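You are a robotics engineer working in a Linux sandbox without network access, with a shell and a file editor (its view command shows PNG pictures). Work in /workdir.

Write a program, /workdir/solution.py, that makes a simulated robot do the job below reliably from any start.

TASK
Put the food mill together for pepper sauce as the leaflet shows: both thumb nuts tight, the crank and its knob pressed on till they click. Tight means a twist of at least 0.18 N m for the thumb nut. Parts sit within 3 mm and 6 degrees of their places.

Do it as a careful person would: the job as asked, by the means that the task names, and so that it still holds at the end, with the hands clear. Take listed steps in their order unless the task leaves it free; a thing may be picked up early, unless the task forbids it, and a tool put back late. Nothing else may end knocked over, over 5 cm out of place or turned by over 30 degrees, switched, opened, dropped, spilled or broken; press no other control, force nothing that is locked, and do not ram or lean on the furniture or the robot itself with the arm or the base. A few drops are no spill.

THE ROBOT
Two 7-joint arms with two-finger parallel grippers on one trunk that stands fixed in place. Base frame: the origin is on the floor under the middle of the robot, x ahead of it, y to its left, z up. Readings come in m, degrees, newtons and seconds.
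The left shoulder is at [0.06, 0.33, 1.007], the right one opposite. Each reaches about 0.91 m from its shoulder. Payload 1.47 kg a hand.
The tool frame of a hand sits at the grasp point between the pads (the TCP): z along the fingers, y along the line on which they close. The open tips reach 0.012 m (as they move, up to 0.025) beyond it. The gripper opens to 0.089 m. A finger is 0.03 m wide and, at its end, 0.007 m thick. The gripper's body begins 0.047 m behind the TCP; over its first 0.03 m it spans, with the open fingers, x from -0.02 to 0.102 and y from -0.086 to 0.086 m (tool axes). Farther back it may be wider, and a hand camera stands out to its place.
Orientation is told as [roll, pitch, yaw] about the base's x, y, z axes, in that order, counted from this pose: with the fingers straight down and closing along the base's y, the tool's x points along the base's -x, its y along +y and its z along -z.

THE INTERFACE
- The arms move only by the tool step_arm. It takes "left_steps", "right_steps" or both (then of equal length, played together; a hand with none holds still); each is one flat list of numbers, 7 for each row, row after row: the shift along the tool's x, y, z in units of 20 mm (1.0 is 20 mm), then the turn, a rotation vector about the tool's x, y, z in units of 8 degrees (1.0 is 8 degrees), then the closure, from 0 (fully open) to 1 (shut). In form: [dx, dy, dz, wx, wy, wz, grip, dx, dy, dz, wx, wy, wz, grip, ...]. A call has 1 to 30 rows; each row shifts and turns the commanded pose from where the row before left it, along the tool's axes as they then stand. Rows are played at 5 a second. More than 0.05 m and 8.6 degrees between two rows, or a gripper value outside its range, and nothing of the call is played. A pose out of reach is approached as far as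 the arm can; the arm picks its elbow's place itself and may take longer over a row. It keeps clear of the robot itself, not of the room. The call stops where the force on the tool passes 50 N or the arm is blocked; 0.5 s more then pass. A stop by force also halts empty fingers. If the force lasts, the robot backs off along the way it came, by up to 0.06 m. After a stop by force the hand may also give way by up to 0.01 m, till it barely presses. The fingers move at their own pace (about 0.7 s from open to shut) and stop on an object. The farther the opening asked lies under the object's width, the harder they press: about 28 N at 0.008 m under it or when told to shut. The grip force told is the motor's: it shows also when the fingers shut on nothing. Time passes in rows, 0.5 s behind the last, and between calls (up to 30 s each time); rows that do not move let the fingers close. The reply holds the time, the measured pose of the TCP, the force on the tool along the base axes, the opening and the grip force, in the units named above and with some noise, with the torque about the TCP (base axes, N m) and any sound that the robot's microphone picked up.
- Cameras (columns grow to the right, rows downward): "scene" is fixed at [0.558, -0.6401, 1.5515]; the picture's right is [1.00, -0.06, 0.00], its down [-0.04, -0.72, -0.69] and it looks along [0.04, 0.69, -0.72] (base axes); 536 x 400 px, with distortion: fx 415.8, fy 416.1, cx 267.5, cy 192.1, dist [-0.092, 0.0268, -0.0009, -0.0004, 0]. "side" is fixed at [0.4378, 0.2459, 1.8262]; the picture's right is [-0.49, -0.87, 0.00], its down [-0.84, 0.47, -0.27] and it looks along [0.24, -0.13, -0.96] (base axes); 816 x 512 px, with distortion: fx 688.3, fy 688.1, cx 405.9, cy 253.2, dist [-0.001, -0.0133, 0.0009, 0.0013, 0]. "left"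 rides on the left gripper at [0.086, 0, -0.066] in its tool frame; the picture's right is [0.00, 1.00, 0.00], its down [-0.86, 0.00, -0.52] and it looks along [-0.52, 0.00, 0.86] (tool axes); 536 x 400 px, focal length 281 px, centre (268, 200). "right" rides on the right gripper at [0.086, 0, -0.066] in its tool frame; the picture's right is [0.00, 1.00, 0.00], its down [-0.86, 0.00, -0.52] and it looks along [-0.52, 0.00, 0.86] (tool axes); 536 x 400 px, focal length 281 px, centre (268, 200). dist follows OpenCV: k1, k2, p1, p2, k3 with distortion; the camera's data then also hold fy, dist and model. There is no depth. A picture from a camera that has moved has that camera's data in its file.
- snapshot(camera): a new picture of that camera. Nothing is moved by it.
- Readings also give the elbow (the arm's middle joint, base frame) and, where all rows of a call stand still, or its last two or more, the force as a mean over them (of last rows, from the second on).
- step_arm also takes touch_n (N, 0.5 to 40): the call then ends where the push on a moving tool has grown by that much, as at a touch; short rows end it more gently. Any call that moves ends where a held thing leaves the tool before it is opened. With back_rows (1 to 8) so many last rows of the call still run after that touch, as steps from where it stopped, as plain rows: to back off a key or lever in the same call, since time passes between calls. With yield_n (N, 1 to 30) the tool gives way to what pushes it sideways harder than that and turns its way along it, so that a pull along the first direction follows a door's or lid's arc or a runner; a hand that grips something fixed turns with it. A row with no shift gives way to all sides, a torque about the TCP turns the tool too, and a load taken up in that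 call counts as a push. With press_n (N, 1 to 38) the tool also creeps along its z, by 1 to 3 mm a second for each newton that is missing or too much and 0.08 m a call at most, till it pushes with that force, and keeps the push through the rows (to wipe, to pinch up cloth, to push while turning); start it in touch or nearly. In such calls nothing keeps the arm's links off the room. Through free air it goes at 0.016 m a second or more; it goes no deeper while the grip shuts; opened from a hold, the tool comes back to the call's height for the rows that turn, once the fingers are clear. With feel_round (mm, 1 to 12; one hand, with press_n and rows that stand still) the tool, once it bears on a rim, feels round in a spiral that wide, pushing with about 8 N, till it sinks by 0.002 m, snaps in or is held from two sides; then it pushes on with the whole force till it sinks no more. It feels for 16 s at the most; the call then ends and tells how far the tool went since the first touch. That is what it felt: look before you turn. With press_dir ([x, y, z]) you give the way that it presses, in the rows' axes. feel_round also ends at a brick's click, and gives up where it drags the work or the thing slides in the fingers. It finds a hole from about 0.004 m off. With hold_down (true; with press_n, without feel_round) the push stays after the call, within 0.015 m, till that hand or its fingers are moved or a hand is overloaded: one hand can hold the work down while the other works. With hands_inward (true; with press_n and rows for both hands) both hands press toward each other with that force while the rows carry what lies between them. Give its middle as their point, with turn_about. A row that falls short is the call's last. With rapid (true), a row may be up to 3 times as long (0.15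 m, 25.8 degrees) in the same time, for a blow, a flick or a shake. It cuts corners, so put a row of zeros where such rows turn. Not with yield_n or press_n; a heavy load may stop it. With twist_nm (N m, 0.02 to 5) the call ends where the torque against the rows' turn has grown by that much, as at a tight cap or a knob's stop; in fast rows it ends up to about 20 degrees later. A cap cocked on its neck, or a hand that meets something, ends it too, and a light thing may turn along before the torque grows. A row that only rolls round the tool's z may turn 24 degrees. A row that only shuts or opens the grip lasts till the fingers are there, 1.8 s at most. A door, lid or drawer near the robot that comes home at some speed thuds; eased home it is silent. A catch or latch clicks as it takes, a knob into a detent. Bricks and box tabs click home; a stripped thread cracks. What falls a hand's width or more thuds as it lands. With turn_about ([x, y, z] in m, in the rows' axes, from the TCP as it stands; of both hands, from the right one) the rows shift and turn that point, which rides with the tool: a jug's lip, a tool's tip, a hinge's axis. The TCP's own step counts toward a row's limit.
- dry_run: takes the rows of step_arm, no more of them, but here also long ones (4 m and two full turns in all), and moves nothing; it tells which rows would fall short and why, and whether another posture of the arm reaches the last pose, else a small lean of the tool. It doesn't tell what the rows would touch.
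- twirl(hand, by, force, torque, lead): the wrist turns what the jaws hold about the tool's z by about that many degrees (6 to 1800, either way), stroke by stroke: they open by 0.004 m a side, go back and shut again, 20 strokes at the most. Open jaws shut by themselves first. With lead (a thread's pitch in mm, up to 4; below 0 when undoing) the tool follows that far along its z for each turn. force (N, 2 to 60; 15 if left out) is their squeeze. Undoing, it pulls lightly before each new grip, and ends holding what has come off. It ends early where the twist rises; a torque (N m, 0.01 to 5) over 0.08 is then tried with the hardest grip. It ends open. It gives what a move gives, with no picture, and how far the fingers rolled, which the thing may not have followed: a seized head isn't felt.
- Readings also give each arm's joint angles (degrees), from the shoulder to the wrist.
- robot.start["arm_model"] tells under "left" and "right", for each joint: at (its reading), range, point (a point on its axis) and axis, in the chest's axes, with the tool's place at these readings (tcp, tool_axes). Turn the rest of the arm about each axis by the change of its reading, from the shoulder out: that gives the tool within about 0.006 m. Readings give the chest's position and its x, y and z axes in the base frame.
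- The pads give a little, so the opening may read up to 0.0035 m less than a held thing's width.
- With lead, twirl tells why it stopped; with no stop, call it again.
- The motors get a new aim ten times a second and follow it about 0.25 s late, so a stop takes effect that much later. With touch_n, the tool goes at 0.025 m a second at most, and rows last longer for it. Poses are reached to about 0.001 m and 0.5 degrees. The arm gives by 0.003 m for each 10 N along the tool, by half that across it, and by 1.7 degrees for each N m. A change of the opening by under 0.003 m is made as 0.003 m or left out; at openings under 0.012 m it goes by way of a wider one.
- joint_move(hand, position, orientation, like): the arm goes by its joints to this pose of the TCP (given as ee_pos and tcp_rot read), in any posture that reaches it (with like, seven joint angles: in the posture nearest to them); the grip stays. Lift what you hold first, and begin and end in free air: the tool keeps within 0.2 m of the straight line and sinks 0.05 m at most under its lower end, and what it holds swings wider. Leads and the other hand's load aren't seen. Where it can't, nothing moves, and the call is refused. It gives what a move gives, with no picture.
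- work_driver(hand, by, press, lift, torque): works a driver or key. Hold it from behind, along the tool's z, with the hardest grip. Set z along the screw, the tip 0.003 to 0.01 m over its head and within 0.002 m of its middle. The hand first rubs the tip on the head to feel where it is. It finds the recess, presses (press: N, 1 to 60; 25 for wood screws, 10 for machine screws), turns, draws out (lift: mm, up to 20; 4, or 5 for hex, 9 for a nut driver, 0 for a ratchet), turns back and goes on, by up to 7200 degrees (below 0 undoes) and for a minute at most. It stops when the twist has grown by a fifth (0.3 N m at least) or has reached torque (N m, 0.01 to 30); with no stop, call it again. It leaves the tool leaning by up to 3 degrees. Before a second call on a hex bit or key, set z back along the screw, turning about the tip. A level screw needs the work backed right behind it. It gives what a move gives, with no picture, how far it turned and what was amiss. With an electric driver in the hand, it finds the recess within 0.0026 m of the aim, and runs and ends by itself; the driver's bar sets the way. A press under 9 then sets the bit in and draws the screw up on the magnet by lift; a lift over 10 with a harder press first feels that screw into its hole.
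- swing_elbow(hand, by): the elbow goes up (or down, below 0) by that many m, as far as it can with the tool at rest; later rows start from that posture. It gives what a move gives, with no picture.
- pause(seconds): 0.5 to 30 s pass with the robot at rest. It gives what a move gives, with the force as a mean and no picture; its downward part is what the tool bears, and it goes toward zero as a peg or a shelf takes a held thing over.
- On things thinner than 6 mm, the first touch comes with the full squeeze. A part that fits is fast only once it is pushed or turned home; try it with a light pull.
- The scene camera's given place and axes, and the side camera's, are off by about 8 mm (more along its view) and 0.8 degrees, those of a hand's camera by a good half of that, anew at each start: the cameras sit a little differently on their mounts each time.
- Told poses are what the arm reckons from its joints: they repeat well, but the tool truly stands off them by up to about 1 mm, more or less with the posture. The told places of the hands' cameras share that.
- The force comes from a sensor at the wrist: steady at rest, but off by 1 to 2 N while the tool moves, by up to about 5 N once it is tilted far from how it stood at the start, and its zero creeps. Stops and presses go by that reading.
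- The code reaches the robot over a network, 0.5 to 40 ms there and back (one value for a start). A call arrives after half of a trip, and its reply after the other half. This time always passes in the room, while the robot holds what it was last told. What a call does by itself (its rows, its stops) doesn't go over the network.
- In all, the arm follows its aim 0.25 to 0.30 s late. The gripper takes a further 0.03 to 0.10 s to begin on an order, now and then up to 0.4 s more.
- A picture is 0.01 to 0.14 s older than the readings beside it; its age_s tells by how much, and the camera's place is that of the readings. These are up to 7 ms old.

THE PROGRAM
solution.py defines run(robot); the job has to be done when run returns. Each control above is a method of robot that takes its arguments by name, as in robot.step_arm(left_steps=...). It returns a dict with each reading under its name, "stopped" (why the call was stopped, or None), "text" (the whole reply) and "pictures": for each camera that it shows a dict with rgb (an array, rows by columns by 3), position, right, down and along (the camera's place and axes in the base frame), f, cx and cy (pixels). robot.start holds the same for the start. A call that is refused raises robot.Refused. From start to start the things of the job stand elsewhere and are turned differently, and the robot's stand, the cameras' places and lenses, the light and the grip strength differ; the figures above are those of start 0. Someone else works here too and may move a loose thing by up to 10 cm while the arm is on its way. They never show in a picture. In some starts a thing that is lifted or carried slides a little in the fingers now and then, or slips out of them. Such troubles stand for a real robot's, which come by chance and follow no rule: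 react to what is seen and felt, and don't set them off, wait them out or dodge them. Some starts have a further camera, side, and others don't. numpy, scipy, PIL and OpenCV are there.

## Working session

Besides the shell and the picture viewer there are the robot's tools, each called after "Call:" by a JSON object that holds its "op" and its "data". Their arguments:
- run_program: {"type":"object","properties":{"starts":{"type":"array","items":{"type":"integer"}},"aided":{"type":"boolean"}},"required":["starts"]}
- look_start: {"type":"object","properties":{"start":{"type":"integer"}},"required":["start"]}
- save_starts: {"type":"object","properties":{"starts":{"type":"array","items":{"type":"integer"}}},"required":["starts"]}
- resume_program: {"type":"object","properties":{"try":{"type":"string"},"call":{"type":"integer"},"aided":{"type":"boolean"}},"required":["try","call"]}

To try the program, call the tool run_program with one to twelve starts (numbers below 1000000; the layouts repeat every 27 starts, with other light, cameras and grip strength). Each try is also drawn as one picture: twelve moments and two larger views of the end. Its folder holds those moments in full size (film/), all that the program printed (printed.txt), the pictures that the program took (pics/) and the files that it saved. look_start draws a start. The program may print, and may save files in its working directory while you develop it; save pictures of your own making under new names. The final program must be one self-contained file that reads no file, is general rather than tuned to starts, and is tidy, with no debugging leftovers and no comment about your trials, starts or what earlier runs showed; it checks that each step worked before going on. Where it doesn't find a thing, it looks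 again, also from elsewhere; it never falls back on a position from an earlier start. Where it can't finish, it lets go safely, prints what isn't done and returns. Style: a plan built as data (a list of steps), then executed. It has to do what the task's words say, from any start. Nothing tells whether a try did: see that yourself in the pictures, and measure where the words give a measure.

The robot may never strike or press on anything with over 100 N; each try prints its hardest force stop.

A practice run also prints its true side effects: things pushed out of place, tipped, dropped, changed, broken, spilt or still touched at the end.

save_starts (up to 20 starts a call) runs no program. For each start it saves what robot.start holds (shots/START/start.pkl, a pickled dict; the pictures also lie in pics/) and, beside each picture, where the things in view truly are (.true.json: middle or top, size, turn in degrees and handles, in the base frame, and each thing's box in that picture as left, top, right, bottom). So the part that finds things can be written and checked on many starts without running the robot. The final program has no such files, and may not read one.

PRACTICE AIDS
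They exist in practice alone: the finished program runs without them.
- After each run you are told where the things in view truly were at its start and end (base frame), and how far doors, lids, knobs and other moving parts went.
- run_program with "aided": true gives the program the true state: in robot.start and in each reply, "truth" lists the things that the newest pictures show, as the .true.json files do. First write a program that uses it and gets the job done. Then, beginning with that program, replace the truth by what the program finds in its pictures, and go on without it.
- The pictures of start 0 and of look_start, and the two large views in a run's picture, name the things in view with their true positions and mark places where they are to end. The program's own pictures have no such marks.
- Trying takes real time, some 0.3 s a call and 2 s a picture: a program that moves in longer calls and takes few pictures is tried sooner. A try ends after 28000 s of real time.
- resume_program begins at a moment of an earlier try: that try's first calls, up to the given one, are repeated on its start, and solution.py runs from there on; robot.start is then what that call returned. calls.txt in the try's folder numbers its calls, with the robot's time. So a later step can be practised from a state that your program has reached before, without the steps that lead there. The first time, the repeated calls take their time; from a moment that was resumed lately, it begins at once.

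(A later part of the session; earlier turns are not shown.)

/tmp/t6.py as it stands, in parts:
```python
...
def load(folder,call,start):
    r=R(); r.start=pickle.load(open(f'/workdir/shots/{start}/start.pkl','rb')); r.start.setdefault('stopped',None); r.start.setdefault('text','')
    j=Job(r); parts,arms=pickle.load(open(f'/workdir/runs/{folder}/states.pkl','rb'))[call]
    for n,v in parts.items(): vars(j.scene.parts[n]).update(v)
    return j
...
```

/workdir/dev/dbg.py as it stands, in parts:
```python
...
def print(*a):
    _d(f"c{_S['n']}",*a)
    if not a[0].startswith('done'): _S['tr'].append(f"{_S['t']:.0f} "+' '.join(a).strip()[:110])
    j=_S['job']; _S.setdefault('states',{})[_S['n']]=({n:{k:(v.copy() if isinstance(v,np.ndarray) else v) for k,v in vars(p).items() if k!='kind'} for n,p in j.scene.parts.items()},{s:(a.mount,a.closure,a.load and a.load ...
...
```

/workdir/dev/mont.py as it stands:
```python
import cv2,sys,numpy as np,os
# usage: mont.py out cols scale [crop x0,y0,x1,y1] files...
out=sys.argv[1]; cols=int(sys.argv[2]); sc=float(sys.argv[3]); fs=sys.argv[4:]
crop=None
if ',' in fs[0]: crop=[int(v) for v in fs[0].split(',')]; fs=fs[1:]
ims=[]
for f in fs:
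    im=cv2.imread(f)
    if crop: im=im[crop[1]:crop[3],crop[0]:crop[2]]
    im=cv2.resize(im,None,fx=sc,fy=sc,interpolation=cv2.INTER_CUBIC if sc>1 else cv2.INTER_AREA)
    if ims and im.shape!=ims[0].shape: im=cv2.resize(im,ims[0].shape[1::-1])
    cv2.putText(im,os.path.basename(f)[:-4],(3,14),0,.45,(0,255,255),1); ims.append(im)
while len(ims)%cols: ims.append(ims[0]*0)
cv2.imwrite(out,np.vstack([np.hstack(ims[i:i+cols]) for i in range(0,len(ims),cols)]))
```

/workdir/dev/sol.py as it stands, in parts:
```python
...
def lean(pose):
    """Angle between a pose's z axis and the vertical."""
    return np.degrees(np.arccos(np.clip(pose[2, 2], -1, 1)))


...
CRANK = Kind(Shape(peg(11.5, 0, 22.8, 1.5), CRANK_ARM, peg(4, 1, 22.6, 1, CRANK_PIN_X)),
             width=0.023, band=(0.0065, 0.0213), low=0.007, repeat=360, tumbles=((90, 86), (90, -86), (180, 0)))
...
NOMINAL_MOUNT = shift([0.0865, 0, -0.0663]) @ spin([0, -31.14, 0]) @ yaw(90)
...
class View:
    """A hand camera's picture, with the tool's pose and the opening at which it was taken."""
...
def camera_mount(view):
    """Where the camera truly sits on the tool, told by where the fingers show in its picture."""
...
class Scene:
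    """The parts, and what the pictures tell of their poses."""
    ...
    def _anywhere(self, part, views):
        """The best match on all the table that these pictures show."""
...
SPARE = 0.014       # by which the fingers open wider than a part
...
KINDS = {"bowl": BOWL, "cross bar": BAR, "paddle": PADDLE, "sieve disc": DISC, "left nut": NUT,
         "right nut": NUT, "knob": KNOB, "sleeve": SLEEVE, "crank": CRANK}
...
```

```bash
cd /workdir; cat src/d_scene.py
```

```text
# ---------------------------------------------------------------- where the parts are

TABLE = 0.74
AREA_X, AREA_Y = (0.50, 0.92), (-0.45, 0.53)    # the mill's share of the table
TABLE_Y = (-0.80, 0.80)
CLUTTER = 0.09                  # height allowed for other people's things beside that share

# The least quality of a match:
HELD = 0.3          # between the fingers, which also feel the part
TRACKED = 0.4       # where the part is expected
FOUND = 0.55        # elsewhere in the mill's share
CERTAIN = 0.78      # among other people's things


@dataclass(eq=False)
class Part:
    name: str
    kind: Kind
    pose: np.ndarray = None     # None while its place isn't known
    fitted: bool = False        # it belongs to the mill and moves with the bowl
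    sunk: float = 0.0           # how far it has been screwed or pressed down
    clicked: bool = False
    strayed: bool = False       # it may lie anywhere, and any way up
    last_seen: tuple = (np.mean(AREA_X), np.mean(AREA_Y))

    def sink(self, depth):
        self.pose, self.sunk = raised(self.pose, self.sunk - depth), depth

    def lose(self):
        self.last_seen, self.pose, self.fitted, self.strayed = tuple(self.pose[:2, 3]), None, False, True


def on_table(kind, pose):
    return raised(pose, TABLE - kind.extent(pose)[0])


def settled(kind, pose):
    """The pose into which a part falls when it is let go on the table in this one."""
    rest = min([0, *(tipped for tipped, _ in kind.tumbles)], key=lambda tipped: abs(tipped - lean(pose)))
    fall = spin(unit(np.cross(UP, pose[:3, 2])) * (rest - lean(pose)))
    return on_table(kind, about(apply(pose, UP * kind.height / 2), fall) @ pose)


class Relief:
    """The heights of some parts over the table, widened sideways by a margin."""
    CELL = 0.002
    CORNER, SIZE = np.array([0.2, -0.9]), np.array([500, 900])

    def __init__(self, parts, margin, clutter=CLUTTER):
        heights = np.full(self.SIZE, TABLE + clutter, np.float32)
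        heights[:, slice(*self._cells(np.c_[AREA_X, AREA_Y])[1])] = TABLE
        for part in parts:
            points = apply(part.pose, part.kind.shape.skin(0.003))
            np.maximum.at(heights, self._cells(points), points[:, 2])
        across = 2 * round(margin / self.CELL) + 1
        self.heights = cv2.dilate(heights, cv2.getStructuringElement(cv2.MORPH_ELLIPSE, (across, across)))

    def _cells(self, points):
        return tuple(np.clip((points[:, :2] - self.CORNER) / self.CELL, 0, self.SIZE - 1).astype(int).T)

    def clearance(self, points):
        """How far the points could sink before one of them meets something; below 0 if one has."""
        return np.min(points[:, 2] - self.heights[self._cells(points)])


class Scene:
    """The parts, and what the pictures tell of their poses."""

    def __init__(self, kinds):
        self.parts = {name: Part(name, kind) for name, kind in kinds.items()}
        self.bowl = self.parts["bowl"]
        self.bowl.fitted = True

    def known(self, but=None):
        return [part for part in self.parts.values() if part.pose is not None and part is not but]

    def top(self, but=None):
        """Height of the highest thing on the table."""
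        return max([TABLE + BOWL.height, *(part.kind.extent(part.pose)[1] for part in self.known(but))])

    def others(self, part, view):
        return [view.fingers] + [(other.kind.shape, other.pose) for other in self.known(but=part)]

    def share_shown(self, part, view):
        """How much of a part's outline a picture shows if the part is where it is thought to be."""
        pose = part.pose
        points, directions = part.kind.shape.outline(apply(inv(pose), view.camera[:3, 3]), 3 * MM)
        return view.shows_edges(apply(pose, points), directions @ pose[:3, :3].T, self.others(part, view)).mean()

    def _skin_shown(self, part, view, pose):
        points = apply(pose, part.kind.shape.skin(0.003))
        return points[view.shows(points, self.others(part, view))]

    def _could_be(self, part, view, match):
        """Whether what matches has the part's colour, and is neither its twin nor a stranger's thing."""
        pose = match.pose
        if match.quality < (0.25 if AREA_Y[0] < pose[1, 3] < AREA_Y[1] else CERTAIN):
            return False
        if any(other.kind is part.kind and apart(other.pose, pose) < 0.02 for other in self.known(but=part)):
            return False
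        if part.kind.tint is None:
            return True
        points = self._skin_shown(part, view, pose)
        return len(points) > 0 and view.has_tint(points, part.kind.tint)

    def _near(self, part, view, guess, turns, slack, axes=np.eye(4)):
        """The best match near a guess, shifted along the x and y of axes and turned about their z."""
        shape, others = part.kind.shape, self.others(part, view)
        step = 2 * apart(guess, view.camera) / view.focal
        places = guess[:3, 3] + lattice((-0.012, 0.012, step), (-0.012, 0.012, step), (0, 0, 1)) @ axes[:3, :3].T
        rests = [spin(axes[:3, 2] * turn) @ shift(-guess[:3, 3]) @ guess for turn in turns]
        guesses = [guess, *search(shape, rests, places, view, [view.fingers], 2, part.kind.size / 60 + MM)]
        matches = [fit(shape, pose, view, slack, others, axes=axes) for pose in guesses]
        return max((match for match in matches if match.shown > 0.1), default=Match(),
                   key=lambda match: match.quality + 0.07 * (match is matches[0]))

    def _level(self, part, view, guess, span):
        """The best match near a guess and at its height, turned by up to span either way."""
        turning = part.kind.period(guess) > 0
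        turns = np.arange(-span, span + 1, 3) if turning else [0]
        return self._near(part, view, guess, turns, (5, 5, 0.2, 0, 0, 5 * turning))

    def _anywhere(self, part, views):
        """The best match on all the table that these pictures show."""
        kind, size, finds = part.kind, part.kind.size, []
        for view, (tipped, side) in itertools.product(views, [(0, 0), *(kind.tumbles if part.strayed else ())]):
            lying = raised(on_table(kind, spin([0, tipped, 0]) @ yaw(-side)), -TABLE)
            period, others = kind.period(lying), self.others(part, view)
            step = 3.3 * max(view.camera[2, 3] - TABLE, 0.15) / view.focal
            places = lattice((*AREA_X, step), (*(TABLE_Y if part.strayed else AREA_Y), step), (TABLE, TABLE, 1))
            rests = [yaw(turn) @ lying for turn in np.arange(0, max(period, 1), min(0.9 / size, 15))]
            for guess in search(kind.shape, rests, places[view.shows(places)], view, others, 6, size / 12):
                match = fit(kind.shape, guess, view, (8, 8, 0.2, 0, 0, 8 * (period > 0)), others)
                if match.shown > 0.5 and self._could_be(part, view, match):
                    finds.append((match, view))
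        if not finds:
            return Match()
        match, view = max(finds, key=lambda find: find[0].support)
        return self._level(part, view, match.pose, kind.repeat / 2 or 9)

    def _askew(self, part, view, guesses):
        """The best match near any of these guesses, at any height and leaning any way."""
        slack, others = (6, 6, 6, 8, 8, 8 * (part.kind.repeat > 0)), self.others(part, view)
        matches = [fit(part.kind.shape, pose, view, slack, others, (8, 6, 4, 4, 3, 2, 1.5), pose) for pose in guesses]
        return max(matches, key=lambda match: match.support, default=Match())

    @staticmethod
    def _accept(part, match, least):
        if match.quality >= least:
            part.pose = match.pose
        return match.quality >= least

    def spot(self, part, views):
        """Search the whole table for a part. Tells whether it was found."""
        return self._accept(part, self._anywhere(part, views), FOUND)

    def spot_at_seat(self, part, view, seat):
        """Search for a part on its seat, and for a large one also askew near it. Tells whether it was found."""
        kind = part.kind
        if kind is DISC and not view.is_speckled(self._skin_shown(part, view, seat)):
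            return False        # the bowl's bare ledge has the disc's outline, but not its holes
        match = self._level(part, view, seat, kind.repeat / 2)
        part.fitted = (self._could_be(part, view, match) and apart(match.pose, seat) < 0.004
                       and self._accept(part, match, FOUND))
        if part.fitted or kind.size < 0.1:
            return part.fitted
        leans = [spin(w) for w in lattice((-20, 20, 10), (-20, 20, 10), (0, 0, 1)) if norm(w) < 25]
        rests = [tipped @ yaw(turn) for tipped in leans for turn in np.arange(0, kind.repeat or 1, 1 / kind.size)]
        places = seat[:3, 3] + lattice((-0.05, 0.05, 0.003), (-0.05, 0.05, 0.003), (0.005, 0.015, 0.01))
        guesses = search(kind.shape, rests, places, view, [view.fingers], 20, kind.size / 30)
        return self._accept(part, self._askew(part, view, guesses), FOUND)

    def track_loose(self, part, view):
        """Correct the pose of a part that lies about. Tells whether it is still about there."""
        if part.kind.extent(part.pose)[0] > TABLE + 0.03:
            return self._accept(part, self._askew(part, view, [part.pose]), TRACKED)
        match = self._level(part, view, part.pose, part.kind.repeat / 2 or 24)
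        if part.strayed:
            other = self._anywhere(part, [view])
            if other.quality >= FOUND and other.support > 1.1 * match.support:
                match = other
                match.pose = min(part.kind.alike(other.pose), key=lambda pose: angle_between(pose, part.pose))
        return self._accept(part, match, TRACKED)

    def review(self, view):
        """Follow up the loose parts that a picture should show, and that have been moved."""
        for part in self.known():
            if not part.fitted and self.share_shown(part, view) > 0.8:
                if self._level(part, view, part.pose, 3).quality < TRACKED:
                    self.spot(part, [view])

    def track_fitted(self, part, view):
        """Correct the pose of a part on the mill. Tells whether it shows there."""
        match = self._level(part, view, part.pose, 9)
        return match.quality > 0 and apart(match.pose, part.pose) < 0.007 and self._accept(part, match, TRACKED)

    def track_held(self, arm, view):
        """Correct how a part lies in the fingers, where it can slide and swing between the pads."""
        part, axes = arm.load, np.eye(4)
        guess = view.tool @ arm.load_in_tool
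        across = unit(np.cross(view.tool[:3, 1], guess[:3, 2]))
        axes[:3, :3] = np.c_[np.cross(across, view.tool[:3, 1]), across, view.tool[:3, 1]]
        match = self._near(part, view, guess, range(-9, 10, 3), (3, 3, 0.3, 2 * (part.kind.repeat > 0), 0, 2), axes)
        if not self._accept(part, match, HELD):
            raise Trouble(f"the {part.name} doesn't show between the fingers")
        arm.load_in_tool = inv(arm.pose) @ part.pose

    def move_mill(self, pose):
        """Give the bowl a new pose, along with all that is fitted to it."""
        motion = pose @ inv(self.bowl.pose)
        for part in self.known():
            if part.fitted:
                part.pose = motion @ part.pose

    def _bare_mill(self):
        """A scene of the bowl alone; the bar, once it is on, counts as a piece of it."""
        bare = Scene({"bowl": BOWL_WITH_BAR if self.parts["cross bar"].fitted else BOWL})
        bare.bowl.pose = on_table(BOWL, self.bowl.pose)
        return bare

    def track_mill(self, view):
        """Correct the pose of the bowl and of all that is fitted to it. False if the picture shows that it is gone."""
        scene = self._bare_mill()
        scene.parts.update({p.name: p for p in self.known(but=self.bowl) if not (p.fitted and p.kind is BAR)})
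        if scene.share_shown(scene.bowl, view) < 0.22:
            return True
        match = scene._level(scene.bowl, view, scene.bowl.pose, 6)
        if match.quality >= TRACKED:
            self.move_mill(match.pose)
        return match.quality >= TRACKED

    def spot_mill(self, view):
        """Search the whole table for the bowl with all that is fitted to it. Tells whether it was found."""
        scene = self._bare_mill()
        found = scene.spot(scene.bowl, [view])
        if found:
            self.move_mill(scene.bowl.pose)
        return found
```

```bash
cd /workdir; cat src/e_grips.py
```

```text
# ---------------------------------------------------------------- choosing grips

SPARE = 0.014       # by which the fingers open wider than a part
HEADROOM = 0.015    # under a hand and its load on their way
TILTS = range(0, 41, 5)
ALL_TILTS = range(-35, 61, 5)


def placed(kind, tool, floors, avoid=()):
    """Shift the tool, in a part's frame, so that the pads bear on as much of the part as they can.

    The fingers stay over all floors, each given by its upward direction and its height, and off the points
    to avoid. None if they get no hold.
    """
    axes, tip = tool[:3, :3], tip_reach(kind.width)
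    line = np.linspace(*kind.band, 12)[:, None] * UP
    spots = lattice((-0.03, 0.03, MM), (0, 0, 1), (tip - 0.03, tip + 0.02, MM / 2))
    places = line.mean(0) - spots @ axes.T
    on_pad = (line - places[:, None]) @ axes
    depth = np.clip(np.minimum(0.0146 - np.abs(on_pad[..., 0]), tip - on_pad[..., 2]), 0, 0.004)
    for up, height in floors:
        depth[places @ up + np.min(finger_shape(kind.width).corners @ axes.T @ up) < height] = -1
    for point in avoid:
        x, _, z = ((point - places) @ axes).T
        depth[(np.abs(x) < 0.018) & (z < tip + 0.003)] = -1
    best = np.argmax(depth.mean(1) - 0.03 * norm(spots - [0, 0, tip - 0.016], axis=1))
    return shift(places[best] - tool[:3, 3]) @ tool if depth[best].max() > 0.003 else None


@lru_cache(maxsize=None)
def grip(kind, azimuth, tilt, offset=0.0):
    """The tool's pose in the frame of an upright part that it holds."""
    if azimuth or offset:
        return shift([offset, 0, 0]) @ yaw(azimuth) @ grip(kind, 0, tilt)
    return placed(kind, attitude(0, tilt), [(UP, kind.low)])


def poke(azimuth, tilt):
    """The tool's pose when the lowest spot of its shut fingers is at the origin."""
    corners = apply(attitude(azimuth, tilt), finger_shape(0.0).corners)
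    return shift(-corners[corners[:, 2] < corners[:, 2].min() + 0.3 * MM].mean(0)) @ attitude(azimuth, tilt)


def clear_of(part, tool, gap):
    """The tool's pose, raised along its pads until the fingers are by a gap higher than the part."""
    tips, way = apply(tool, finger_shape(part.kind.width).corners)[:, 2].min(), UP - tool[:3, 1] * tool[2, 1]
    return shift(way / way[2] * (part.kind.extent(part.pose)[1] + gap - tips)) @ tool


@dataclass
class Carry:
    cost: float
    arm: Arm
    grip: np.ndarray
    goal: np.ndarray
    detour: bool = False    # the goal is on the table


def cheapest(carries):
    return sorted((carry for carry in carries if carry.cost < np.inf), key=lambda carry: carry.cost)


class Planner:
    """Chooses the arm and the grip for handling a part, within reach and clear of all other parts."""

    def __init__(self, scene, arms, part):
        self.arms, self.part, self.kind = arms, part, part.kind
        others = scene.known(but=part)
        self.tight, self.roomy, self.wide = Relief(others, 0.004, 0), Relief(others, 0.01), Relief(others, 0.03)
        self.loose = [other for other in others if not other.fitted]
        self.ceiling = scene.top(but=part) + HEADROOM

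    def cost(self, arm, tool, opening, foot):
        """Of bringing the tool down to a pose from above; foot is the height of what it carries there."""
        strain = max(arm.strain(tool), arm.strain(raised(tool, max(self.ceiling - foot, 0.02))))
        if strain == np.inf:
            return strain
        hand = apply(tool, np.r_[hand_skin(opening), WRIST.skin(0.02)] if lean(tool) < 139 else hand_skin(opening))
        if self.tight.clearance(hand) < 0:
            return np.inf
        return strain + 2 * (self.roomy.clearance(hand) < 0)

    def grip_cost(self, arm, pose, hold):
        return self.cost(arm, pose @ hold, self.kind.width + SPARE, pose[2, 3])

    def carry(self, start, goal, twist=0, tilts=TILTS):
        """The best way to take the roughly upright part from start to goal and to twist it there, if there is one."""
        kind, options = self.kind, []
        for arm, tilt, offset in itertools.product(self.arms, tilts, kind.offsets):
            holds = [grip(kind, azimuth, tilt, offset) for azimuth in kind.azimuths]
            picks = cheapest(Carry(self.grip_cost(arm, start, hold), arm, hold, start) for hold in holds)
            for pick, end in itertools.product(picks if kind.repeat else picks[:1], kind.alike(goal)):
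                put = max(self.grip_cost(arm, end @ yaw(-turn), pick.grip) for turn in {0, twist})
                ease = abs(tilt - 15) / 15 + abs(offset) / 0.015 + angle_between(start, end) / 120
                options.append(Carry(pick.cost + put + ease, arm, pick.grip, end))
        return next(iter(cheapest(options)), None)

    def free_poses(self, pose):
        """Poses, the same way up as this one, at which the part has room on the table; the nearest first."""
        places = lattice((0.58, 0.79, 0.03), (-0.36, 0.42, 0.03), (0, 0, 1))
        pose = on_table(self.kind, pose)
        middle = apply(pose, self.kind.shape.skin(0.009)).mean(0) * [1, 1, 0]
        for place in sorted(places, key=lambda place: norm(place - [max(middle[0], 0.67), middle[1], 0])):
            for turn in sorted(range(-180, 180, 15), key=abs) if self.kind.period(pose) else (0,):
                there = shift(place) @ yaw(turn) @ shift(-middle) @ pose
                points = apply(there, self.kind.shape.skin(0.009))
                if points[:, 0].min() > AREA_X[0] + 0.03 and self.wide.clearance(points) > -MM:
                    yield there

    def set_downs(self, arm, hold, pose):
        """Ways to put the part down on the table, held as given and the same way up as in this pose."""
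        for goal in self.free_poses(pose):
            fingers = apply(goal @ hold, finger_shape(self.kind.width).corners)
            goal = raised(goal, max(TABLE + 0.002 - fingers[:, 2].min(), 0))
            cost = self.grip_cost(arm, goal, hold)
            if cost < 4:
                yield Carry(cost, arm, hold, goal, detour=True)

    def relay(self, goal, twist):
        """A way to take the part to a place on the table from which it can be taken to goal."""
        start = self.part.pose
        for pose in self.free_poses(settled(self.kind, start)) if self.carry(start, start, tilts=ALL_TILTS) else ():
            onward = self.carry(pose, goal, twist)
            first = onward and onward.cost < 5 and self.carry(start, pose, tilts=ALL_TILTS)
            if first:
                return replace(first, detour=True)
        return None

    def tippings(self, start, angle):
        """Ways to pick the part up from start and to tip it toward upright by an angle, or so nearly that it falls."""
        kind, options = self.kind, []

        def floor(pose, clear):
            return pose[2, :3], np.min(kind.shape.corners @ pose[2, :3]) + clear

        along = heading(start[:3, 2] if lean(start) < 170 else start[:3, 0])
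        for azimuth, turn in itertools.product(along + np.arange(0, 360, 15), {angle, -angle}):
            hinge = (inv(start) @ attitude(azimuth, 0))[:3, 1]
            tipped = attitude(0, turn) @ inv(attitude(azimuth, 0)) @ start
            astride = kind is CRANK and abs(hinge[1]) > 0.99 and tipped[2, 0] > -0.1    # of the crank's arm
            across = abs(hinge[2]) < 0.05 and (kind is not CRANK or abs(hinge[0]) > 0.99 or astride)
            if not across or abs(lean(start) - angle - lean(tipped)) > 4:
                continue
            for tilt in ALL_TILTS:
                last_tilt = np.clip(tilt + turn, ALL_TILTS[0], ALL_TILTS[-1])
                short, tool = abs(tilt + turn - last_tilt), inv(start) @ attitude(azimuth, tilt)
                end = attitude(azimuth, last_tilt) @ inv(tool)
                end[:3, 3] = start[:3, 3]
                floors = [floor(start, 0.002), floor(end, -0.003)]
                if kind is PADDLE:
                    floors.append((UP, kind.band[0]))
                avoid = CRANK_ARM.reshape(-1, 3) * MM if kind is CRANK and not astride else ()
                hold = placed(kind, tool, floors, avoid) if short <= 25 else None
                for arm in self.arms if hold is not None else ():
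                    options.append(Carry(self.grip_cost(arm, start, hold) + short / 10, arm, hold, end))
        return cheapest(options)

    def righting(self):
        """A way to turn a fallen part a quarter nearer to upright, or else to lay it so that this can be done."""
        start = self.part.pose
        angle = lean(start) if lean(start) < 135 else 90
        for now in (angle, 0):
            for pick in self.tippings(start, now)[:8]:
                for carry in self.set_downs(pick.arm, pick.grip, pick.goal):
                    passable = pick.arm.can_pass(start @ pick.grip, carry.goal @ pick.grip)
                    if passable and (now or self.tippings(on_table(self.kind, carry.goal), angle)):
                        return carry
        return None

    def slides(self, goals):
        """Ways to slide the bowl, held by an ear, to those of the goals to which its way over the table is free."""
        start, loose = self.part.pose, Relief(self.loose, 0.004)
        holds = [grip(BOWL, *how) for how in itertools.product(BOWL.azimuths, TILTS, BOWL.offsets)]
        picks = cheapest(Carry(self.cost(arm, start @ hold, BOWL.width + SPARE, TABLE + BOWL.low), arm, hold, start)
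                         for arm, hold in itertools.product(self.arms, holds))
        for goal in goals:
            lifted = raised(goal, self.ceiling - TABLE - BOWL.low)
            for carry in cheapest(Carry(pick.cost + pick.arm.strain(lifted @ pick.grip), pick.arm, pick.grip, goal)
                                  for pick in picks)[:1]:
                bulk = np.r_[BOWL.shape.skin(0.006), apply(carry.grip, hand_skin(BOWL.width))]
                swept = np.concatenate([apply(pose, bulk) for pose in between(start, goal, 0.01, 5)])
                if swept[:, 0].min() > AREA_X[0] + 0.025 and loose.clearance(swept) > -0.003:
                    yield carry

    def strokes(self):
        """Arm, tilt, first azimuth and length of the longest strokes by which the part can be turned clockwise."""
        place, options = shift(self.part.pose[:3, 3]), []
        for arm, tilt in itertools.product(self.arms, TILTS):
            ahead = 15 * round(heading(place[:3, 3] - arm.shoulder) / 15)
            for half in range(0, 121, 15):
                if max(self.grip_cost(arm, place, grip(self.kind, ahead + a, tilt)) for a in (half, -half)) == np.inf:
                    break
                if half >= 30:
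                    options.append((2 * half - 2 * tilt, arm, tilt, ahead + half, 2 * half))
        if not options:
            raise DeadEnd(f"no arm can turn the {self.part.name}")
        return max(options, key=lambda option: option[0])[1:]

    def push(self):
        """The arm, and its tool's pose from the part's foot, with which to push on the part's top."""
        top, options = shift(self.part.pose[:3, 3] + UP * self.kind.height), []
        for arm, tilt, azimuth in itertools.product(self.arms, TILTS, range(-30, 91, 15)):
            cost = self.cost(arm, top @ poke(azimuth, tilt), 0.0, top[2, 3])
            options.append((cost + abs(tilt - 10) / 15 - azimuth / 45, arm, poke(azimuth, tilt)))
        cost, arm, tool = min(options, key=lambda option: option[0])
        if cost == np.inf:
            raise DeadEnd(f"no arm can push on the {self.part.name}")
        return arm, raised(tool, self.kind.height)
```

```bash
cd /workdir; md5sum solution.py; cd runs/029_start105/pics; ls *.png | tail -42 | head -32 | tr '\n' ' '; python3 /workdir/dev/mont.py /tmp/m105.png 5 0.6 $(ls *.png | tail -38 | head -25)
```

```text
1f3b2f64058b2a177421baac14d786e3  solution.py
391_left.png 395_left.png 397_left.png 403_left.png 414_right.png 416_right.png 422_left.png 424_left.png 426_left.png 432_right.png 437_right.png 439_right.png 443_left.png 445_left.png 448_left.png 453_right.png 462_left.png 469_right.png 476_left.png 483_left.png 488_left.png 490_left.png 492_left.png 497_right.png 499_right.png 505_left.png 514_left.png 519_right.png 529_right.png 533_left.png 538_left.png 541_left.png 
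```

View /tmp/m105.png

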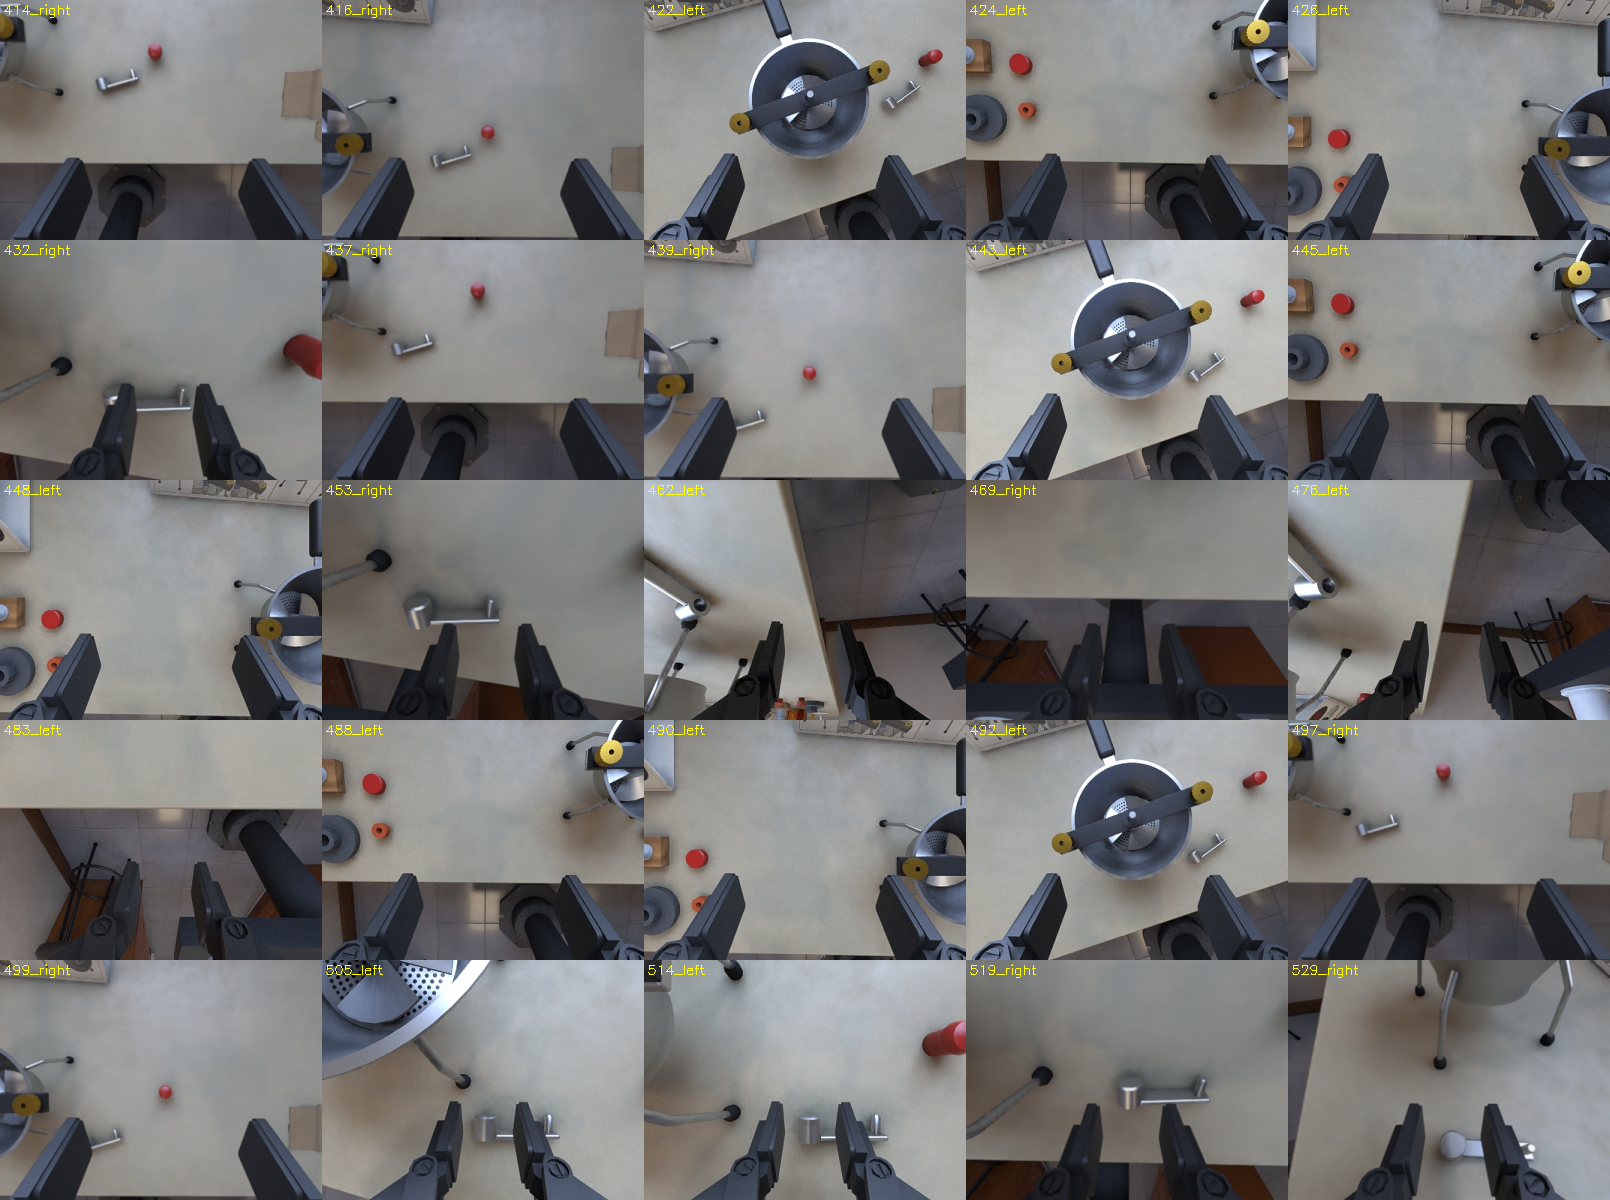

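```bash
cd /workdir; cat src/b_*.py
```

```text
# ---------------------------------------------------------------- seeing

NOMINAL_MOUNT = shift([0.0865, 0, -0.0663]) @ spin([0, -31.14, 0]) @ yaw(90)
EDGE_BINS = 12


class View:
    """A hand camera's picture, with the tool's pose and the opening at which it was taken."""

    def __init__(self, picture, opening, mount):
        told = shift(picture["position"])
        told[:3, :3] = Rotation.from_matrix(np.transpose([picture[k] for k in ("right", "down", "along")])).as_matrix()
        self.tool = told @ inv(NOMINAL_MOUNT)
        self.camera = self.tool @ mount
        self.opening, self.fingers = opening, (finger_cover(opening), self.tool)
        self.focal, self.centre = picture["f"], np.array([picture["cx"], picture["cy"]]) - 0.5
        self.image = cv2.GaussianBlur(np.asarray(picture["rgb"], np.float32), (0, 0), 0.6)
        self.size = np.array(self.image.shape[1::-1])
        self._edge_maps = {}

    def pixels(self, points):
        local = apply(inv(self.camera), points)
        return local[..., :2] / np.maximum(local[..., 2:], 1e-3) * self.focal + self.centre

    def shows(self, points, others=()):
        """Which points lie in the picture and are not hidden by others (shape, pose)."""
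        uv = self.pixels(points)
        seen = np.all((uv > 4) & (uv < self.size - 5), axis=1)
        for shape, pose in others:
            if seen.any():
                back = inv(pose)
                seen[seen] = ~shape.hides(apply(back, self.camera[:3, 3]), apply(back, points[seen]))
        return seen

    def shows_edges(self, points, directions, others):
        """Which points on edges show with some room to either side."""
        margin = np.cross(directions, points - self.camera[:3, 3]) * 2 / self.focal
        return self.shows(np.r_[points + margin, points - margin], others).reshape(2, -1).all(0)

    def sample(self, uv):
        uv = uv.astype(np.float32)
        return cv2.remap(self.image, uv[..., 0], uv[..., 1], cv2.INTER_CUBIC, borderMode=cv2.BORDER_REPLICATE)

    def nearest_edges(self, uv, normals, reach):
        """For each pixel: the offset along its normal to the likeliest edge, and that edge's weight (0 to 1)."""
        offsets = np.arange(-reach - 1, reach + 1.01, 0.5)
        line = uv[:, None] + offsets[None, :, None] * normals[:, None]
        sideways = (normals[:, ::-1] * [1, -1])[:, None]
        before, on, after = (self.sample(line + k * sideways) for k in (-1, 0, 1))
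        profile = (before + on + after) / 3
        across = norm(profile[:, 2:] - profile[:, :-2], axis=2)
        along = norm(after - before, axis=2)[:, 2:-2] / 2
        a, b, c, offsets = across[:, :-2], across[:, 1:-1], across[:, 2:], offsets[2:-2]
        peak = (b >= a) & (b > c) & (b > 2 * along)
        best = np.argmax(peak * np.sqrt(b) * np.exp(-(offsets / reach) ** 2), 1)
        a, b, c, peak = (x[np.arange(len(best)), best] for x in (a, b, c, peak))
        fine = peak * 0.25 * (a - c) / np.minimum(a - 2 * b + c, -1e-6)
        return offsets[best] + fine, peak * np.clip((b - 4) / 8, 0, 1)

    def edge_map(self, tolerance):
        """By direction and pixel: how surely an edge of that direction lies within tolerance pixels."""
        if tolerance not in self._edge_maps:
            gx, gy = (cv2.Sobel(self.image, -1, *order, scale=1 / 8) for order in ((1, 0), (0, 1)))
            xx, yy, xy = (gx * gx).sum(2), (gy * gy).sum(2), (gx * gy).sum(2)
            strength = np.sqrt(xx + yy)
            sure = np.clip((strength - 4) / 8, 0, 1) * (strength > 0.7 * cv2.dilate(strength, np.ones((3, 3))))
            direction = np.degrees(np.arctan2(2 * xy, xx - yy)) / 2 + 90
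            disc = cv2.getStructuringElement(cv2.MORPH_ELLIPSE, (2 * tolerance + 1,) * 2)
            layers = [sure * (np.abs(wrap(direction - k * 180 / EDGE_BINS, 180)) < 16) for k in range(EDGE_BINS)]
            widened = [cv2.blur(cv2.dilate(layer, disc), (3, 3)) for layer in layers]
            self._edge_maps[tolerance] = np.array(widened, np.float16)
        return self._edge_maps[tolerance]

    def covered(self, things):
        """Mask of the pixels that these things (shape, pose) cover, and of the picture's border."""
        mask = np.ones(self.image.shape[:2], np.uint8)
        mask[1:-1, 1:-1] = 0
        for shape, pose in things:
            quads = apply(pose, shape.quads)
            in_front = ((quads - self.camera[:3, 3]) @ self.camera[:3, 2]).min(1) > 0.005
            for quad in np.round(self.pixels(quads[in_front])).astype(np.int32):
                cv2.fillConvexPoly(mask, quad, 1)
        return cv2.dilate(mask, np.ones((3, 3))) > 0

    def rate(self, points, directions, offsets, hidden, tolerance):
        """For each offset: the share of the outline, shifted by it, that meets edges of the right direction."""
        edges, scores = self.edge_map(tolerance), np.zeros(len(offsets))
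        alive = np.arange(len(offsets))
        for every in (max(len(points) // 12, 1), 1):
            placed = points[::every] + offsets[alive, None]
            uv = self.pixels(placed)
            d = self.pixels(placed + MM * directions[::every]) - uv
            layer = np.round(np.arctan2(d[..., 1], d[..., 0]) * EDGE_BINS / np.pi).astype(int) % EDGE_BINS
            u, v = np.moveaxis(np.clip(np.round(uv), 0, self.size - 1).astype(int), -1, 0)
            scores[alive] = np.where(hidden[v, u], 0.25, edges[layer, v, u]).mean(1, dtype=float)
            alive = alive[scores[alive] >= min(0.4, 0.7 * scores.max())]
        return scores

    def is_speckled(self, points):
        """Whether most of these points have an edge close by."""
        u, v = np.round(self.pixels(points)).astype(int).T
        return self.edge_map(3)[:, v, u].max(0).sum(dtype=float) > 0.6 * len(points)

    def has_tint(self, points, tint):
        """Whether a fair share of these points differ from the picture's colour in the way given."""
        colours = self.sample(self.pixels(points)[None])[0] / np.median(self.image[::8, ::8], (0, 1))
        chroma = colours / np.maximum(colours.mean(1, keepdims=True), 1e-6) - 1
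        return np.mean((norm(chroma, axis=1) > 0.12) & (unit(chroma) @ unit(np.array(tint)) > 0.85)) > 0.3


@dataclass
class Match:
    pose: np.ndarray = None
    quality: float = 0.0    # share of the visible outline that lies on edges
    shown: float = 0.0      # share of the outline that is visible
    length: float = 0.0     # of the visible outline

    @property
    def support(self):
        """By how much more of the outline lies on edges than off them."""
        return (2 * self.quality - 1) * self.length


def fit(shape, pose, view, slack, others=(), reaches=(4, 3, 2, 1.5), axes=np.eye(4)):
    """Move a shape from pose until its outline lies on the picture's edges.

    slack is how far it is expected to move: mm along, then degrees about, the x, y and z of axes.
    """
    slack = np.asarray(slack, float)
    free, basis, state, start = slack > 0, axes[:3, :3], np.zeros(6), pose
    stiffness = np.diag(1 / slack[free] ** 2)
    for reach in reaches:
        eye = apply(inv(pose), view.camera[:3, 3])
        spacing = 3 * norm(eye - shape.middles.mean(0)) / view.focal
        points, directions = shape.outline(eye, spacing)
        points, directions = apply(pose, points), directions @ pose[:3, :3].T
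        seen = view.shows_edges(points, directions, others)
        if seen.sum() < 8:
            return Match(pose)
        points, directions = points[seen], directions[seen]
        uv = view.pixels(points)
        normals = unit(view.pixels(points + 0.1 * MM * directions) - uv)[:, ::-1] * [1, -1]
        gaps, weights = view.nearest_edges(uv, normals, reach)
        moves = [MM * axis for axis in basis.T] + [np.radians(np.cross(axis, points - pose[:3, 3])) for axis in basis.T]
        slopes = np.stack([100 * np.sum((view.pixels(points + move / 100) - uv) * normals, 1) for move in moves], 1)
        slopes, step = slopes[:, free], np.zeros(free.sum())
        for scale in np.geomspace(1.5 * reach, reach / 2.5, 5):
            weighted = slopes.T * weights / (1 + ((gaps - slopes @ step) / scale) ** 2) ** 2
            step = np.linalg.solve(weighted @ slopes + stiffness, weighted @ gaps - stiffness @ state[free])
        state[free] += step
        pose = shift(basis @ state[:3] * MM) @ about(start[:3, 3], spin(basis @ state[3:])) @ start
    return Match(pose, np.mean(weights * (np.abs(gaps - slopes @ step) < 1)), seen.mean(), seen.sum() * spacing)


def camera_mount(view):
    """Where the camera truly sits on the tool, told by where the fingers show in its picture."""
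    fingers = finger_shape(view.opening)
    points, directions = fingers.outline(apply(inv(view.tool), view.camera[:3, 3]), 4 * MM)
    offsets = lattice((-14, 14, 1), (-14, 14, 1), (-27, 27, 1.5)) * MM @ view.camera[:3, :3].T
    scores = view.rate(apply(view.tool, points), directions @ view.tool[:3, :3].T, offsets, view.covered([]), 2)
    matches = [fit(fingers, shift(offsets[i]) @ view.tool, view, (9, 9, 9, 1, 1, 1), reaches=(4, 3, 2, 2, 1.5, 1.5))
               for i in np.argsort(-scores)[:6]]
    best = max(matches, key=lambda match: match.quality)
    return Match(inv(best.pose) @ view.camera, best.quality)


def search(shape, rests, places, view, others, count, spacing):
    """The likeliest poses of a shape that lies in one of rests (poses at the origin) at one of places.

    spacing is that of the points on its outline; poses that differ by less count as one.
    """
    hidden, found = view.covered(others), []
    for rest in rests if len(places) else ():
        points, directions = shape.outline(apply(inv(rest), view.camera[:3, 3] - places.mean(0)), spacing)
        scores = view.rate(apply(rest, points), directions @ rest[:3, :3].T, places, hidden, 3)
        found += [(scores[i], shift(places[i]) @ rest) for i in np.argsort(-scores)[:40] if scores[i] > 0.3]
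    picked = []
    for _, pose in sorted(found, key=lambda item: -item[0]):
        if len(picked) == count:
            break
        if all(apart(pose, other) > 2 * spacing or angle_between(pose, other) > 20 for other in picked):
            picked.append(pose)
    return picked
```

```bash
cd /workdir; cat src/c_arm.py; cat runs/029_start105/pics/453_right.json
```

```text
# ---------------------------------------------------------------- moving

FULL_OPENING = 0.0888
TOOL_AT_ZERO = np.diag([-1.0, 1, -1, 1])
ELBOW_UP = [0, 10, 0, 100, 0, 60, 0]
UPPER_ARM, FOREARM, WRIST_OFFSET, WRIST_TO_TCP = 0.2977, 0.3511, 0.076, 0.2468


class Trouble(Exception):
    """Something didn't go as it should."""


class DeadEnd(Trouble):
    """Trouble that another attempt won't mend."""


def attitude(azimuth, tilt):
    """Fingers down and leaning toward azimuth by tilt, with the camera on that side."""
    return yaw(azimuth) @ spin([0, -tilt, 0]) @ np.diag([1.0, -1, -1, 1])


def tilt_of(tool):
    return np.degrees(np.arctan2(tool[2, 0], -tool[2, 2]))


def route(a, b, pace):
    """Rows of x, y, z, azimuth and tilt that lead the tool from one pose to another."""
    ends = np.array([[*pose[:3, 3], heading(pose[:3, 0]), tilt_of(pose)] for pose in (a, b)])
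    change = ends[1] - ends[0]
    return np.linspace(*ends, int(max(norm(change[:2]) / pace, norm(change[3:]) / 8)) + 2)


class Arm:
    """One arm with its gripper and camera, and the part that it holds."""

    def __init__(self, robot, side):
        self.robot, self.side = robot, side
        self.shoulder = np.add(robot.start["chest position"], robot.start["arm_model"][side]["point"][0])
        self.home = shift(self.shoulder * [1, 1.25, 1] + [0.44, 0, 0.03]) @ attitude(0, 10)
        self.mount = None
        self.closure = 0.0
        self.load, self.load_in_tool = None, None
        self._read(robot.start)
        self.aim = self.pose

    @property
    def pace(self):
        """Length of a row in free air."""
        return 0.02 if self.load else 0.035

    def _read(self, reply):
        pose = shift(reply[f"{self.side}_ee_pos"])
        pose[:3, :3] = Rotation.from_euler("xyz", reply[f"{self.side}_tcp_rot"], degrees=True).as_matrix()
        self.pose = pose @ TOOL_AT_ZERO
        self.opening = reply[f"{self.side}_width"]
        self.force = np.array(reply[f"{self.side}_wrist_force"])
        self.twist = reply[f"{self.side}_moment"][2]
        self.wound_up = abs(reply[f"{self.side}_joint angles"][0]) > 120
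        self.stopped = reply["stopped"]
        heard = " ".join(line for line in reply["text"].splitlines() if line.startswith("heard"))
        self.heard_click = "snap" in heard or "click" in heard
        if self.stopped:
            self.aim = self.pose
        if self.load:
            self._check_load()

    def _check_load(self):
        part = self.load
        part.pose = self.pose @ self.load_in_tool
        if self.opening < 0.7 * part.kind.width:
            self.load = None
            part.lose()
            raise Trouble(f"the {part.name} slipped out of the fingers")

    def strain(self, pose):
        """How awkward a pose of the tool is for this arm; infinite if it is out of reach."""
        x, y, z = (self.shoulder - pose[:3, 3]) @ pose[:3, :3]
        out, up = np.hypot(x, y) - WRIST_OFFSET, -z - WRIST_TO_TCP
        stretch, roll = np.hypot(out, up), abs(heading([-x, y]))
        if not 0.2 < stretch < UPPER_ARM + FOREARM - 0.004 or roll > 135:
            return np.inf
        to_elbow = np.degrees(np.arccos((FOREARM ** 2 + stretch ** 2 - UPPER_ARM ** 2) / (2 * FOREARM * stretch)))
        if heading([up, out]) - to_elbow < 25:      # the wrist would straighten and flip over
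            return np.inf
        return (roll / 70) ** 2 + max(stretch - 0.615, 0) / 0.015

    def within_reach(self, place, azimuth, tilt):
        """The tool's pose at a place, with the tilt nearest to the given one that the arm can take there."""
        changes = sorted(range(-60, 61, 3), key=abs)
        poses = (shift(place) @ attitude(azimuth, tilt + change) for change in changes)
        return next((pose for pose in poses if self.strain(pose) < np.inf), shift(place) @ attitude(azimuth, tilt))

    def can_pass(self, a, b):
        """Whether all of the route between two poses is within reach."""
        return all(self.strain(self.within_reach(row[:3], *row[3:])) < np.inf for row in route(a, b, self.pace))

    def bulk(self):
        """Points on the gripper and its load, in the tool frame."""
        if not self.load:
            return hand_skin(0.0)
        return np.r_[hand_skin(self.load.kind.width), apply(self.load_in_tool, self.load.kind.shape.skin(0.003))]

    def unfold(self):
        """Go to the home pose by the joints, elbow up, if the robot finds a way."""
        angles = Rotation.from_matrix((self.home @ TOOL_AT_ZERO)[:3, :3]).as_euler("xyz", degrees=True)
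        with suppress(self.robot.Refused):
            self._read(self.robot.joint_move(hand=self.side, position=self.home[:3, 3].tolist(),
                                             orientation=angles.tolist(), like=ELBOW_UP))
        self.aim = self.pose

    def follow(self, poses, **options):
        """Play one row for each pose, going on from the last aim. Tells whether the call was stopped."""
        rows = []
        for pose in poses:
            step = inv(self.aim) @ pose
            move, turn = np.round(step[:3, 3], 4), np.round(rotvec(step), 2)
            self.aim = self.aim @ shift(move) @ spin(turn)
            rows.append([*(move / 0.02), *(turn / 8), self.closure])
        for first in range(0, len(rows), 30):
            steps = {f"{self.side}_steps": np.ravel(rows[first:first + 30]).tolist()}
            self._read(self.robot.step_arm(**steps, **options))
            if self.stopped:
                return True
        return False

    def move(self, *goals, within=0.002):
        """Go through free air by way of these poses, and make sure of the last one."""
        for _ in range(3):
            self.aim = self.pose
            way = [pose for a, b in zip((self.pose, *goals), goals) for pose in between(a, b, self.pace, 8)]
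            if self.follow(way + [goals[-1]]):
                raise Trouble(f"the {self.side} arm was stopped: {self.stopped}")
            goals = goals[-1:]
            if apart(self.pose, goals[0]) < within and angle_between(self.pose, goals[0]) < 1:
                return
        if apart(self.pose, goals[0]) > 0.005 or angle_between(self.pose, goals[0]) > 3:
            raise Trouble(f"the {self.side} arm doesn't reach its aim")

    def feel(self, *goals, force):
        """Go slowly by way of these poses until something pushes back. Tells whether it did."""
        self.aim = self.pose
        way = [pose for a, b in zip((self.pose, *goals), goals) for pose in between(a, b, 0.004, 2)]
        return self.follow(way, touch_n=force)

    def set_opening(self, opening):
        closure = float(np.clip(1 - opening / FULL_OPENING, 0, 1))
        if closure != self.closure:
            self.closure = closure
            self.follow([self.aim])

    def look(self):
        """Take a picture. The first one also tells how the camera sits on the tool."""
        picture = self.robot.snapshot(camera=self.side)["pictures"][self.side]
        if self.mount is None:
            mount = camera_mount(View(picture, self.opening, NOMINAL_MOUNT))
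            if mount.quality < 0.4:
                raise Trouble(f"the {self.side} camera doesn't show its fingers clearly")
            self.mount = mount.pose
        return View(picture, self.opening, self.mount)
{"position": [0.7367, -0.0478, 0.8781], "right": [0.2857, -0.9583, -0.0024], "down": [-0.7735, -0.232, 0.5898], "along": [-0.5658, -0.1667, -0.8075], "f": 281.4, "cx": 268.0, "cy": 200.0, "age_s": 0.038}
```

```bash
cd /workdir; cat > dev/rp.py <<'P'
"""offline replay of a plain run's pictures"""
import sys,glob,json,os; sys.path.insert(0,'/workdir/dev')
from sol import *
def pic(f):
    p=json.load(open(f[:-4]+'.json')); p['rgb']=cv2.imread(f)[...,::-1].copy(); return p
def mounts(run):
    out={}
    for s in('left','right'):
        f=sorted(f for f in glob.glob(f'/workdir/runs/{run}/pics/*_{s}.png') if not os.path.basename(f).startswith('000'))[0]
        m=camera_mount(View(pic(f),.0888,NOMINAL_MOUNT)); out[s]=m.pose
    return out
def say(m): return 'none' if m.pose is None else f"q{m.quality:.2f} sh{m.shown:.2f} len{m.length*1000:.0f} sup{m.support*1000:.0f} at{np.round(m.pose[:3,3]*1000)} lean{lean(m.pose):.0f} x{np.round(m.pose[:3,0],2)}"
P
cat > /tmp/r1.py <<'P'
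import sys; sys.path.insert(0,'/workdir/dev')
from rp import *
run='029_start105'; M=mounts(run)
def V(n,o): return View(pic(f'/workdir/runs/{run}/pics/{n}.png'),o,M[n.split('_')[1]])
sc=Scene(KINDS); c=sc.parts['crank']; c.strayed=True
for n in '414_right 416_right 422_left 432_right 437_right 439_right 443_left 445_left 453_right 462_left 469_right 476_left 483_left 497_right 505_left 514_left 519_right'.split():
    o=.0888 if int(n[:3]) in(414,416,422,437,439,443,445,497) else CRANK.width+SPARE
    v=V(n,o); print(n,'cam',np.round(v.camera[:3,3]*1000),'tcp',np.round(v.tool[:3,3]*1000),say(sc._anywhere(c,[v])))
P
python3 /tmp/r1.py
```

```text
414_right cam [ 639. -197. 1096.] tcp [ 590. -200. 1014.] q0.49 sh1.00 len476 sup-14 at[659. -84. 751.] lean90 x[ 0.3  -0.95 -0.07]
416_right cam [ 760. -177. 1101.] tcp [ 719. -179. 1015.] q0.43 sh1.00 len461 sup-68 at[726.  69. 751.] lean90 x[-0.02  1.   -0.07]
422_left cam [ 699.   99. 1113.] tcp [ 661.  110. 1015.] q0.61 sh1.00 len444 sup101 at[659. -82. 751.] lean90 x[ 0.27 -0.96 -0.07]
432_right cam [749. -53. 880.] tcp [680. -75. 819.] q0.40 sh0.50 len198 sup-40 at[629. -42. 751.] lean90 x[ 0.26 -0.96 -0.07]
437_right cam [ 638. -198. 1096.] tcp [ 589. -200. 1014.] q0.63 sh1.00 len474 sup121 at[608. -25. 751.] lean90 x[ 0.29 -0.96 -0.07]
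439_right cam [ 760. -177. 1101.] tcp [ 720. -179. 1015.] q0.45 sh1.00 len462 sup-48 at[725.  69. 751.] lean90 x[ 0.    1.   -0.07]
443_left cam [ 699.   99. 1113.] tcp [ 660.  110. 1015.] q0.52 sh1.00 len448 sup20 at[607. -25. 751.] lean90 x[ 0.31 -0.95 -0.07]
445_left cam [ 639.  332. 1110.] tcp [ 590.  330. 1016.] q0.55 sh0.71 len299 sup28 at[742.  19. 763.] lean180 x[-0.47  0.89 -0.  ]
453_right cam [727. -48. 867.] tcp [649. -74. 820.] q0.80 sh0.46 len212 sup126 at[500.  -7. 751.] lean90 x[-0.98  0.18 -0.07]
462_left cam [ 478. -136.  854.] tcp [493. -37. 821.] none
469_right cam [604.   0. 860.] tcp [518.  -3. 820.] q0.49 sh1.00 len454 sup-6 at[497. -15. 751.] lean90 x[-0.99 -0.14 -0.07]
476_left cam [ 515. -145.  854.] tcp [499. -45. 821.] q0.49 sh0.53 len154 sup-4 at[503. 180. 751.] lean90 x[ 0.    1.   -0.07]
483_left cam [576. 505. 869.] tcp [482. 503. 820.] q0.23 sh1.00 len331 sup-182 at[501. 423. 751.] lean90 x[-0.67 -0.74 -0.07]
497_right cam [ 639. -197. 1095.] tcp [ 590. -200. 1014.] q0.64 sh1.00 len476 sup136 at[608. -24. 751.] lean90 x[ 0.29 -0.96 -0.07]
505_left cam [663.  -6. 920.] tcp [626. -20. 822.] q0.37 sh0.87 len339 sup-86 at[716.  65. 751.] lean90 x[ 0.55  0.83 -0.07]
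514_left cam [691. -60. 911.] tcp [651. -63. 813.] q0.57 sh0.73 len325 sup43 at[634. -64. 752.] lean90 x[ 0.02 -1.   -0.07]
519_right cam [741. -59. 867.] tcp [658. -63. 820.] q0.52 sh1.00 len449 sup22 at[499. -67. 751.] lean90 x[-1.   -0.03 -0.07]
```

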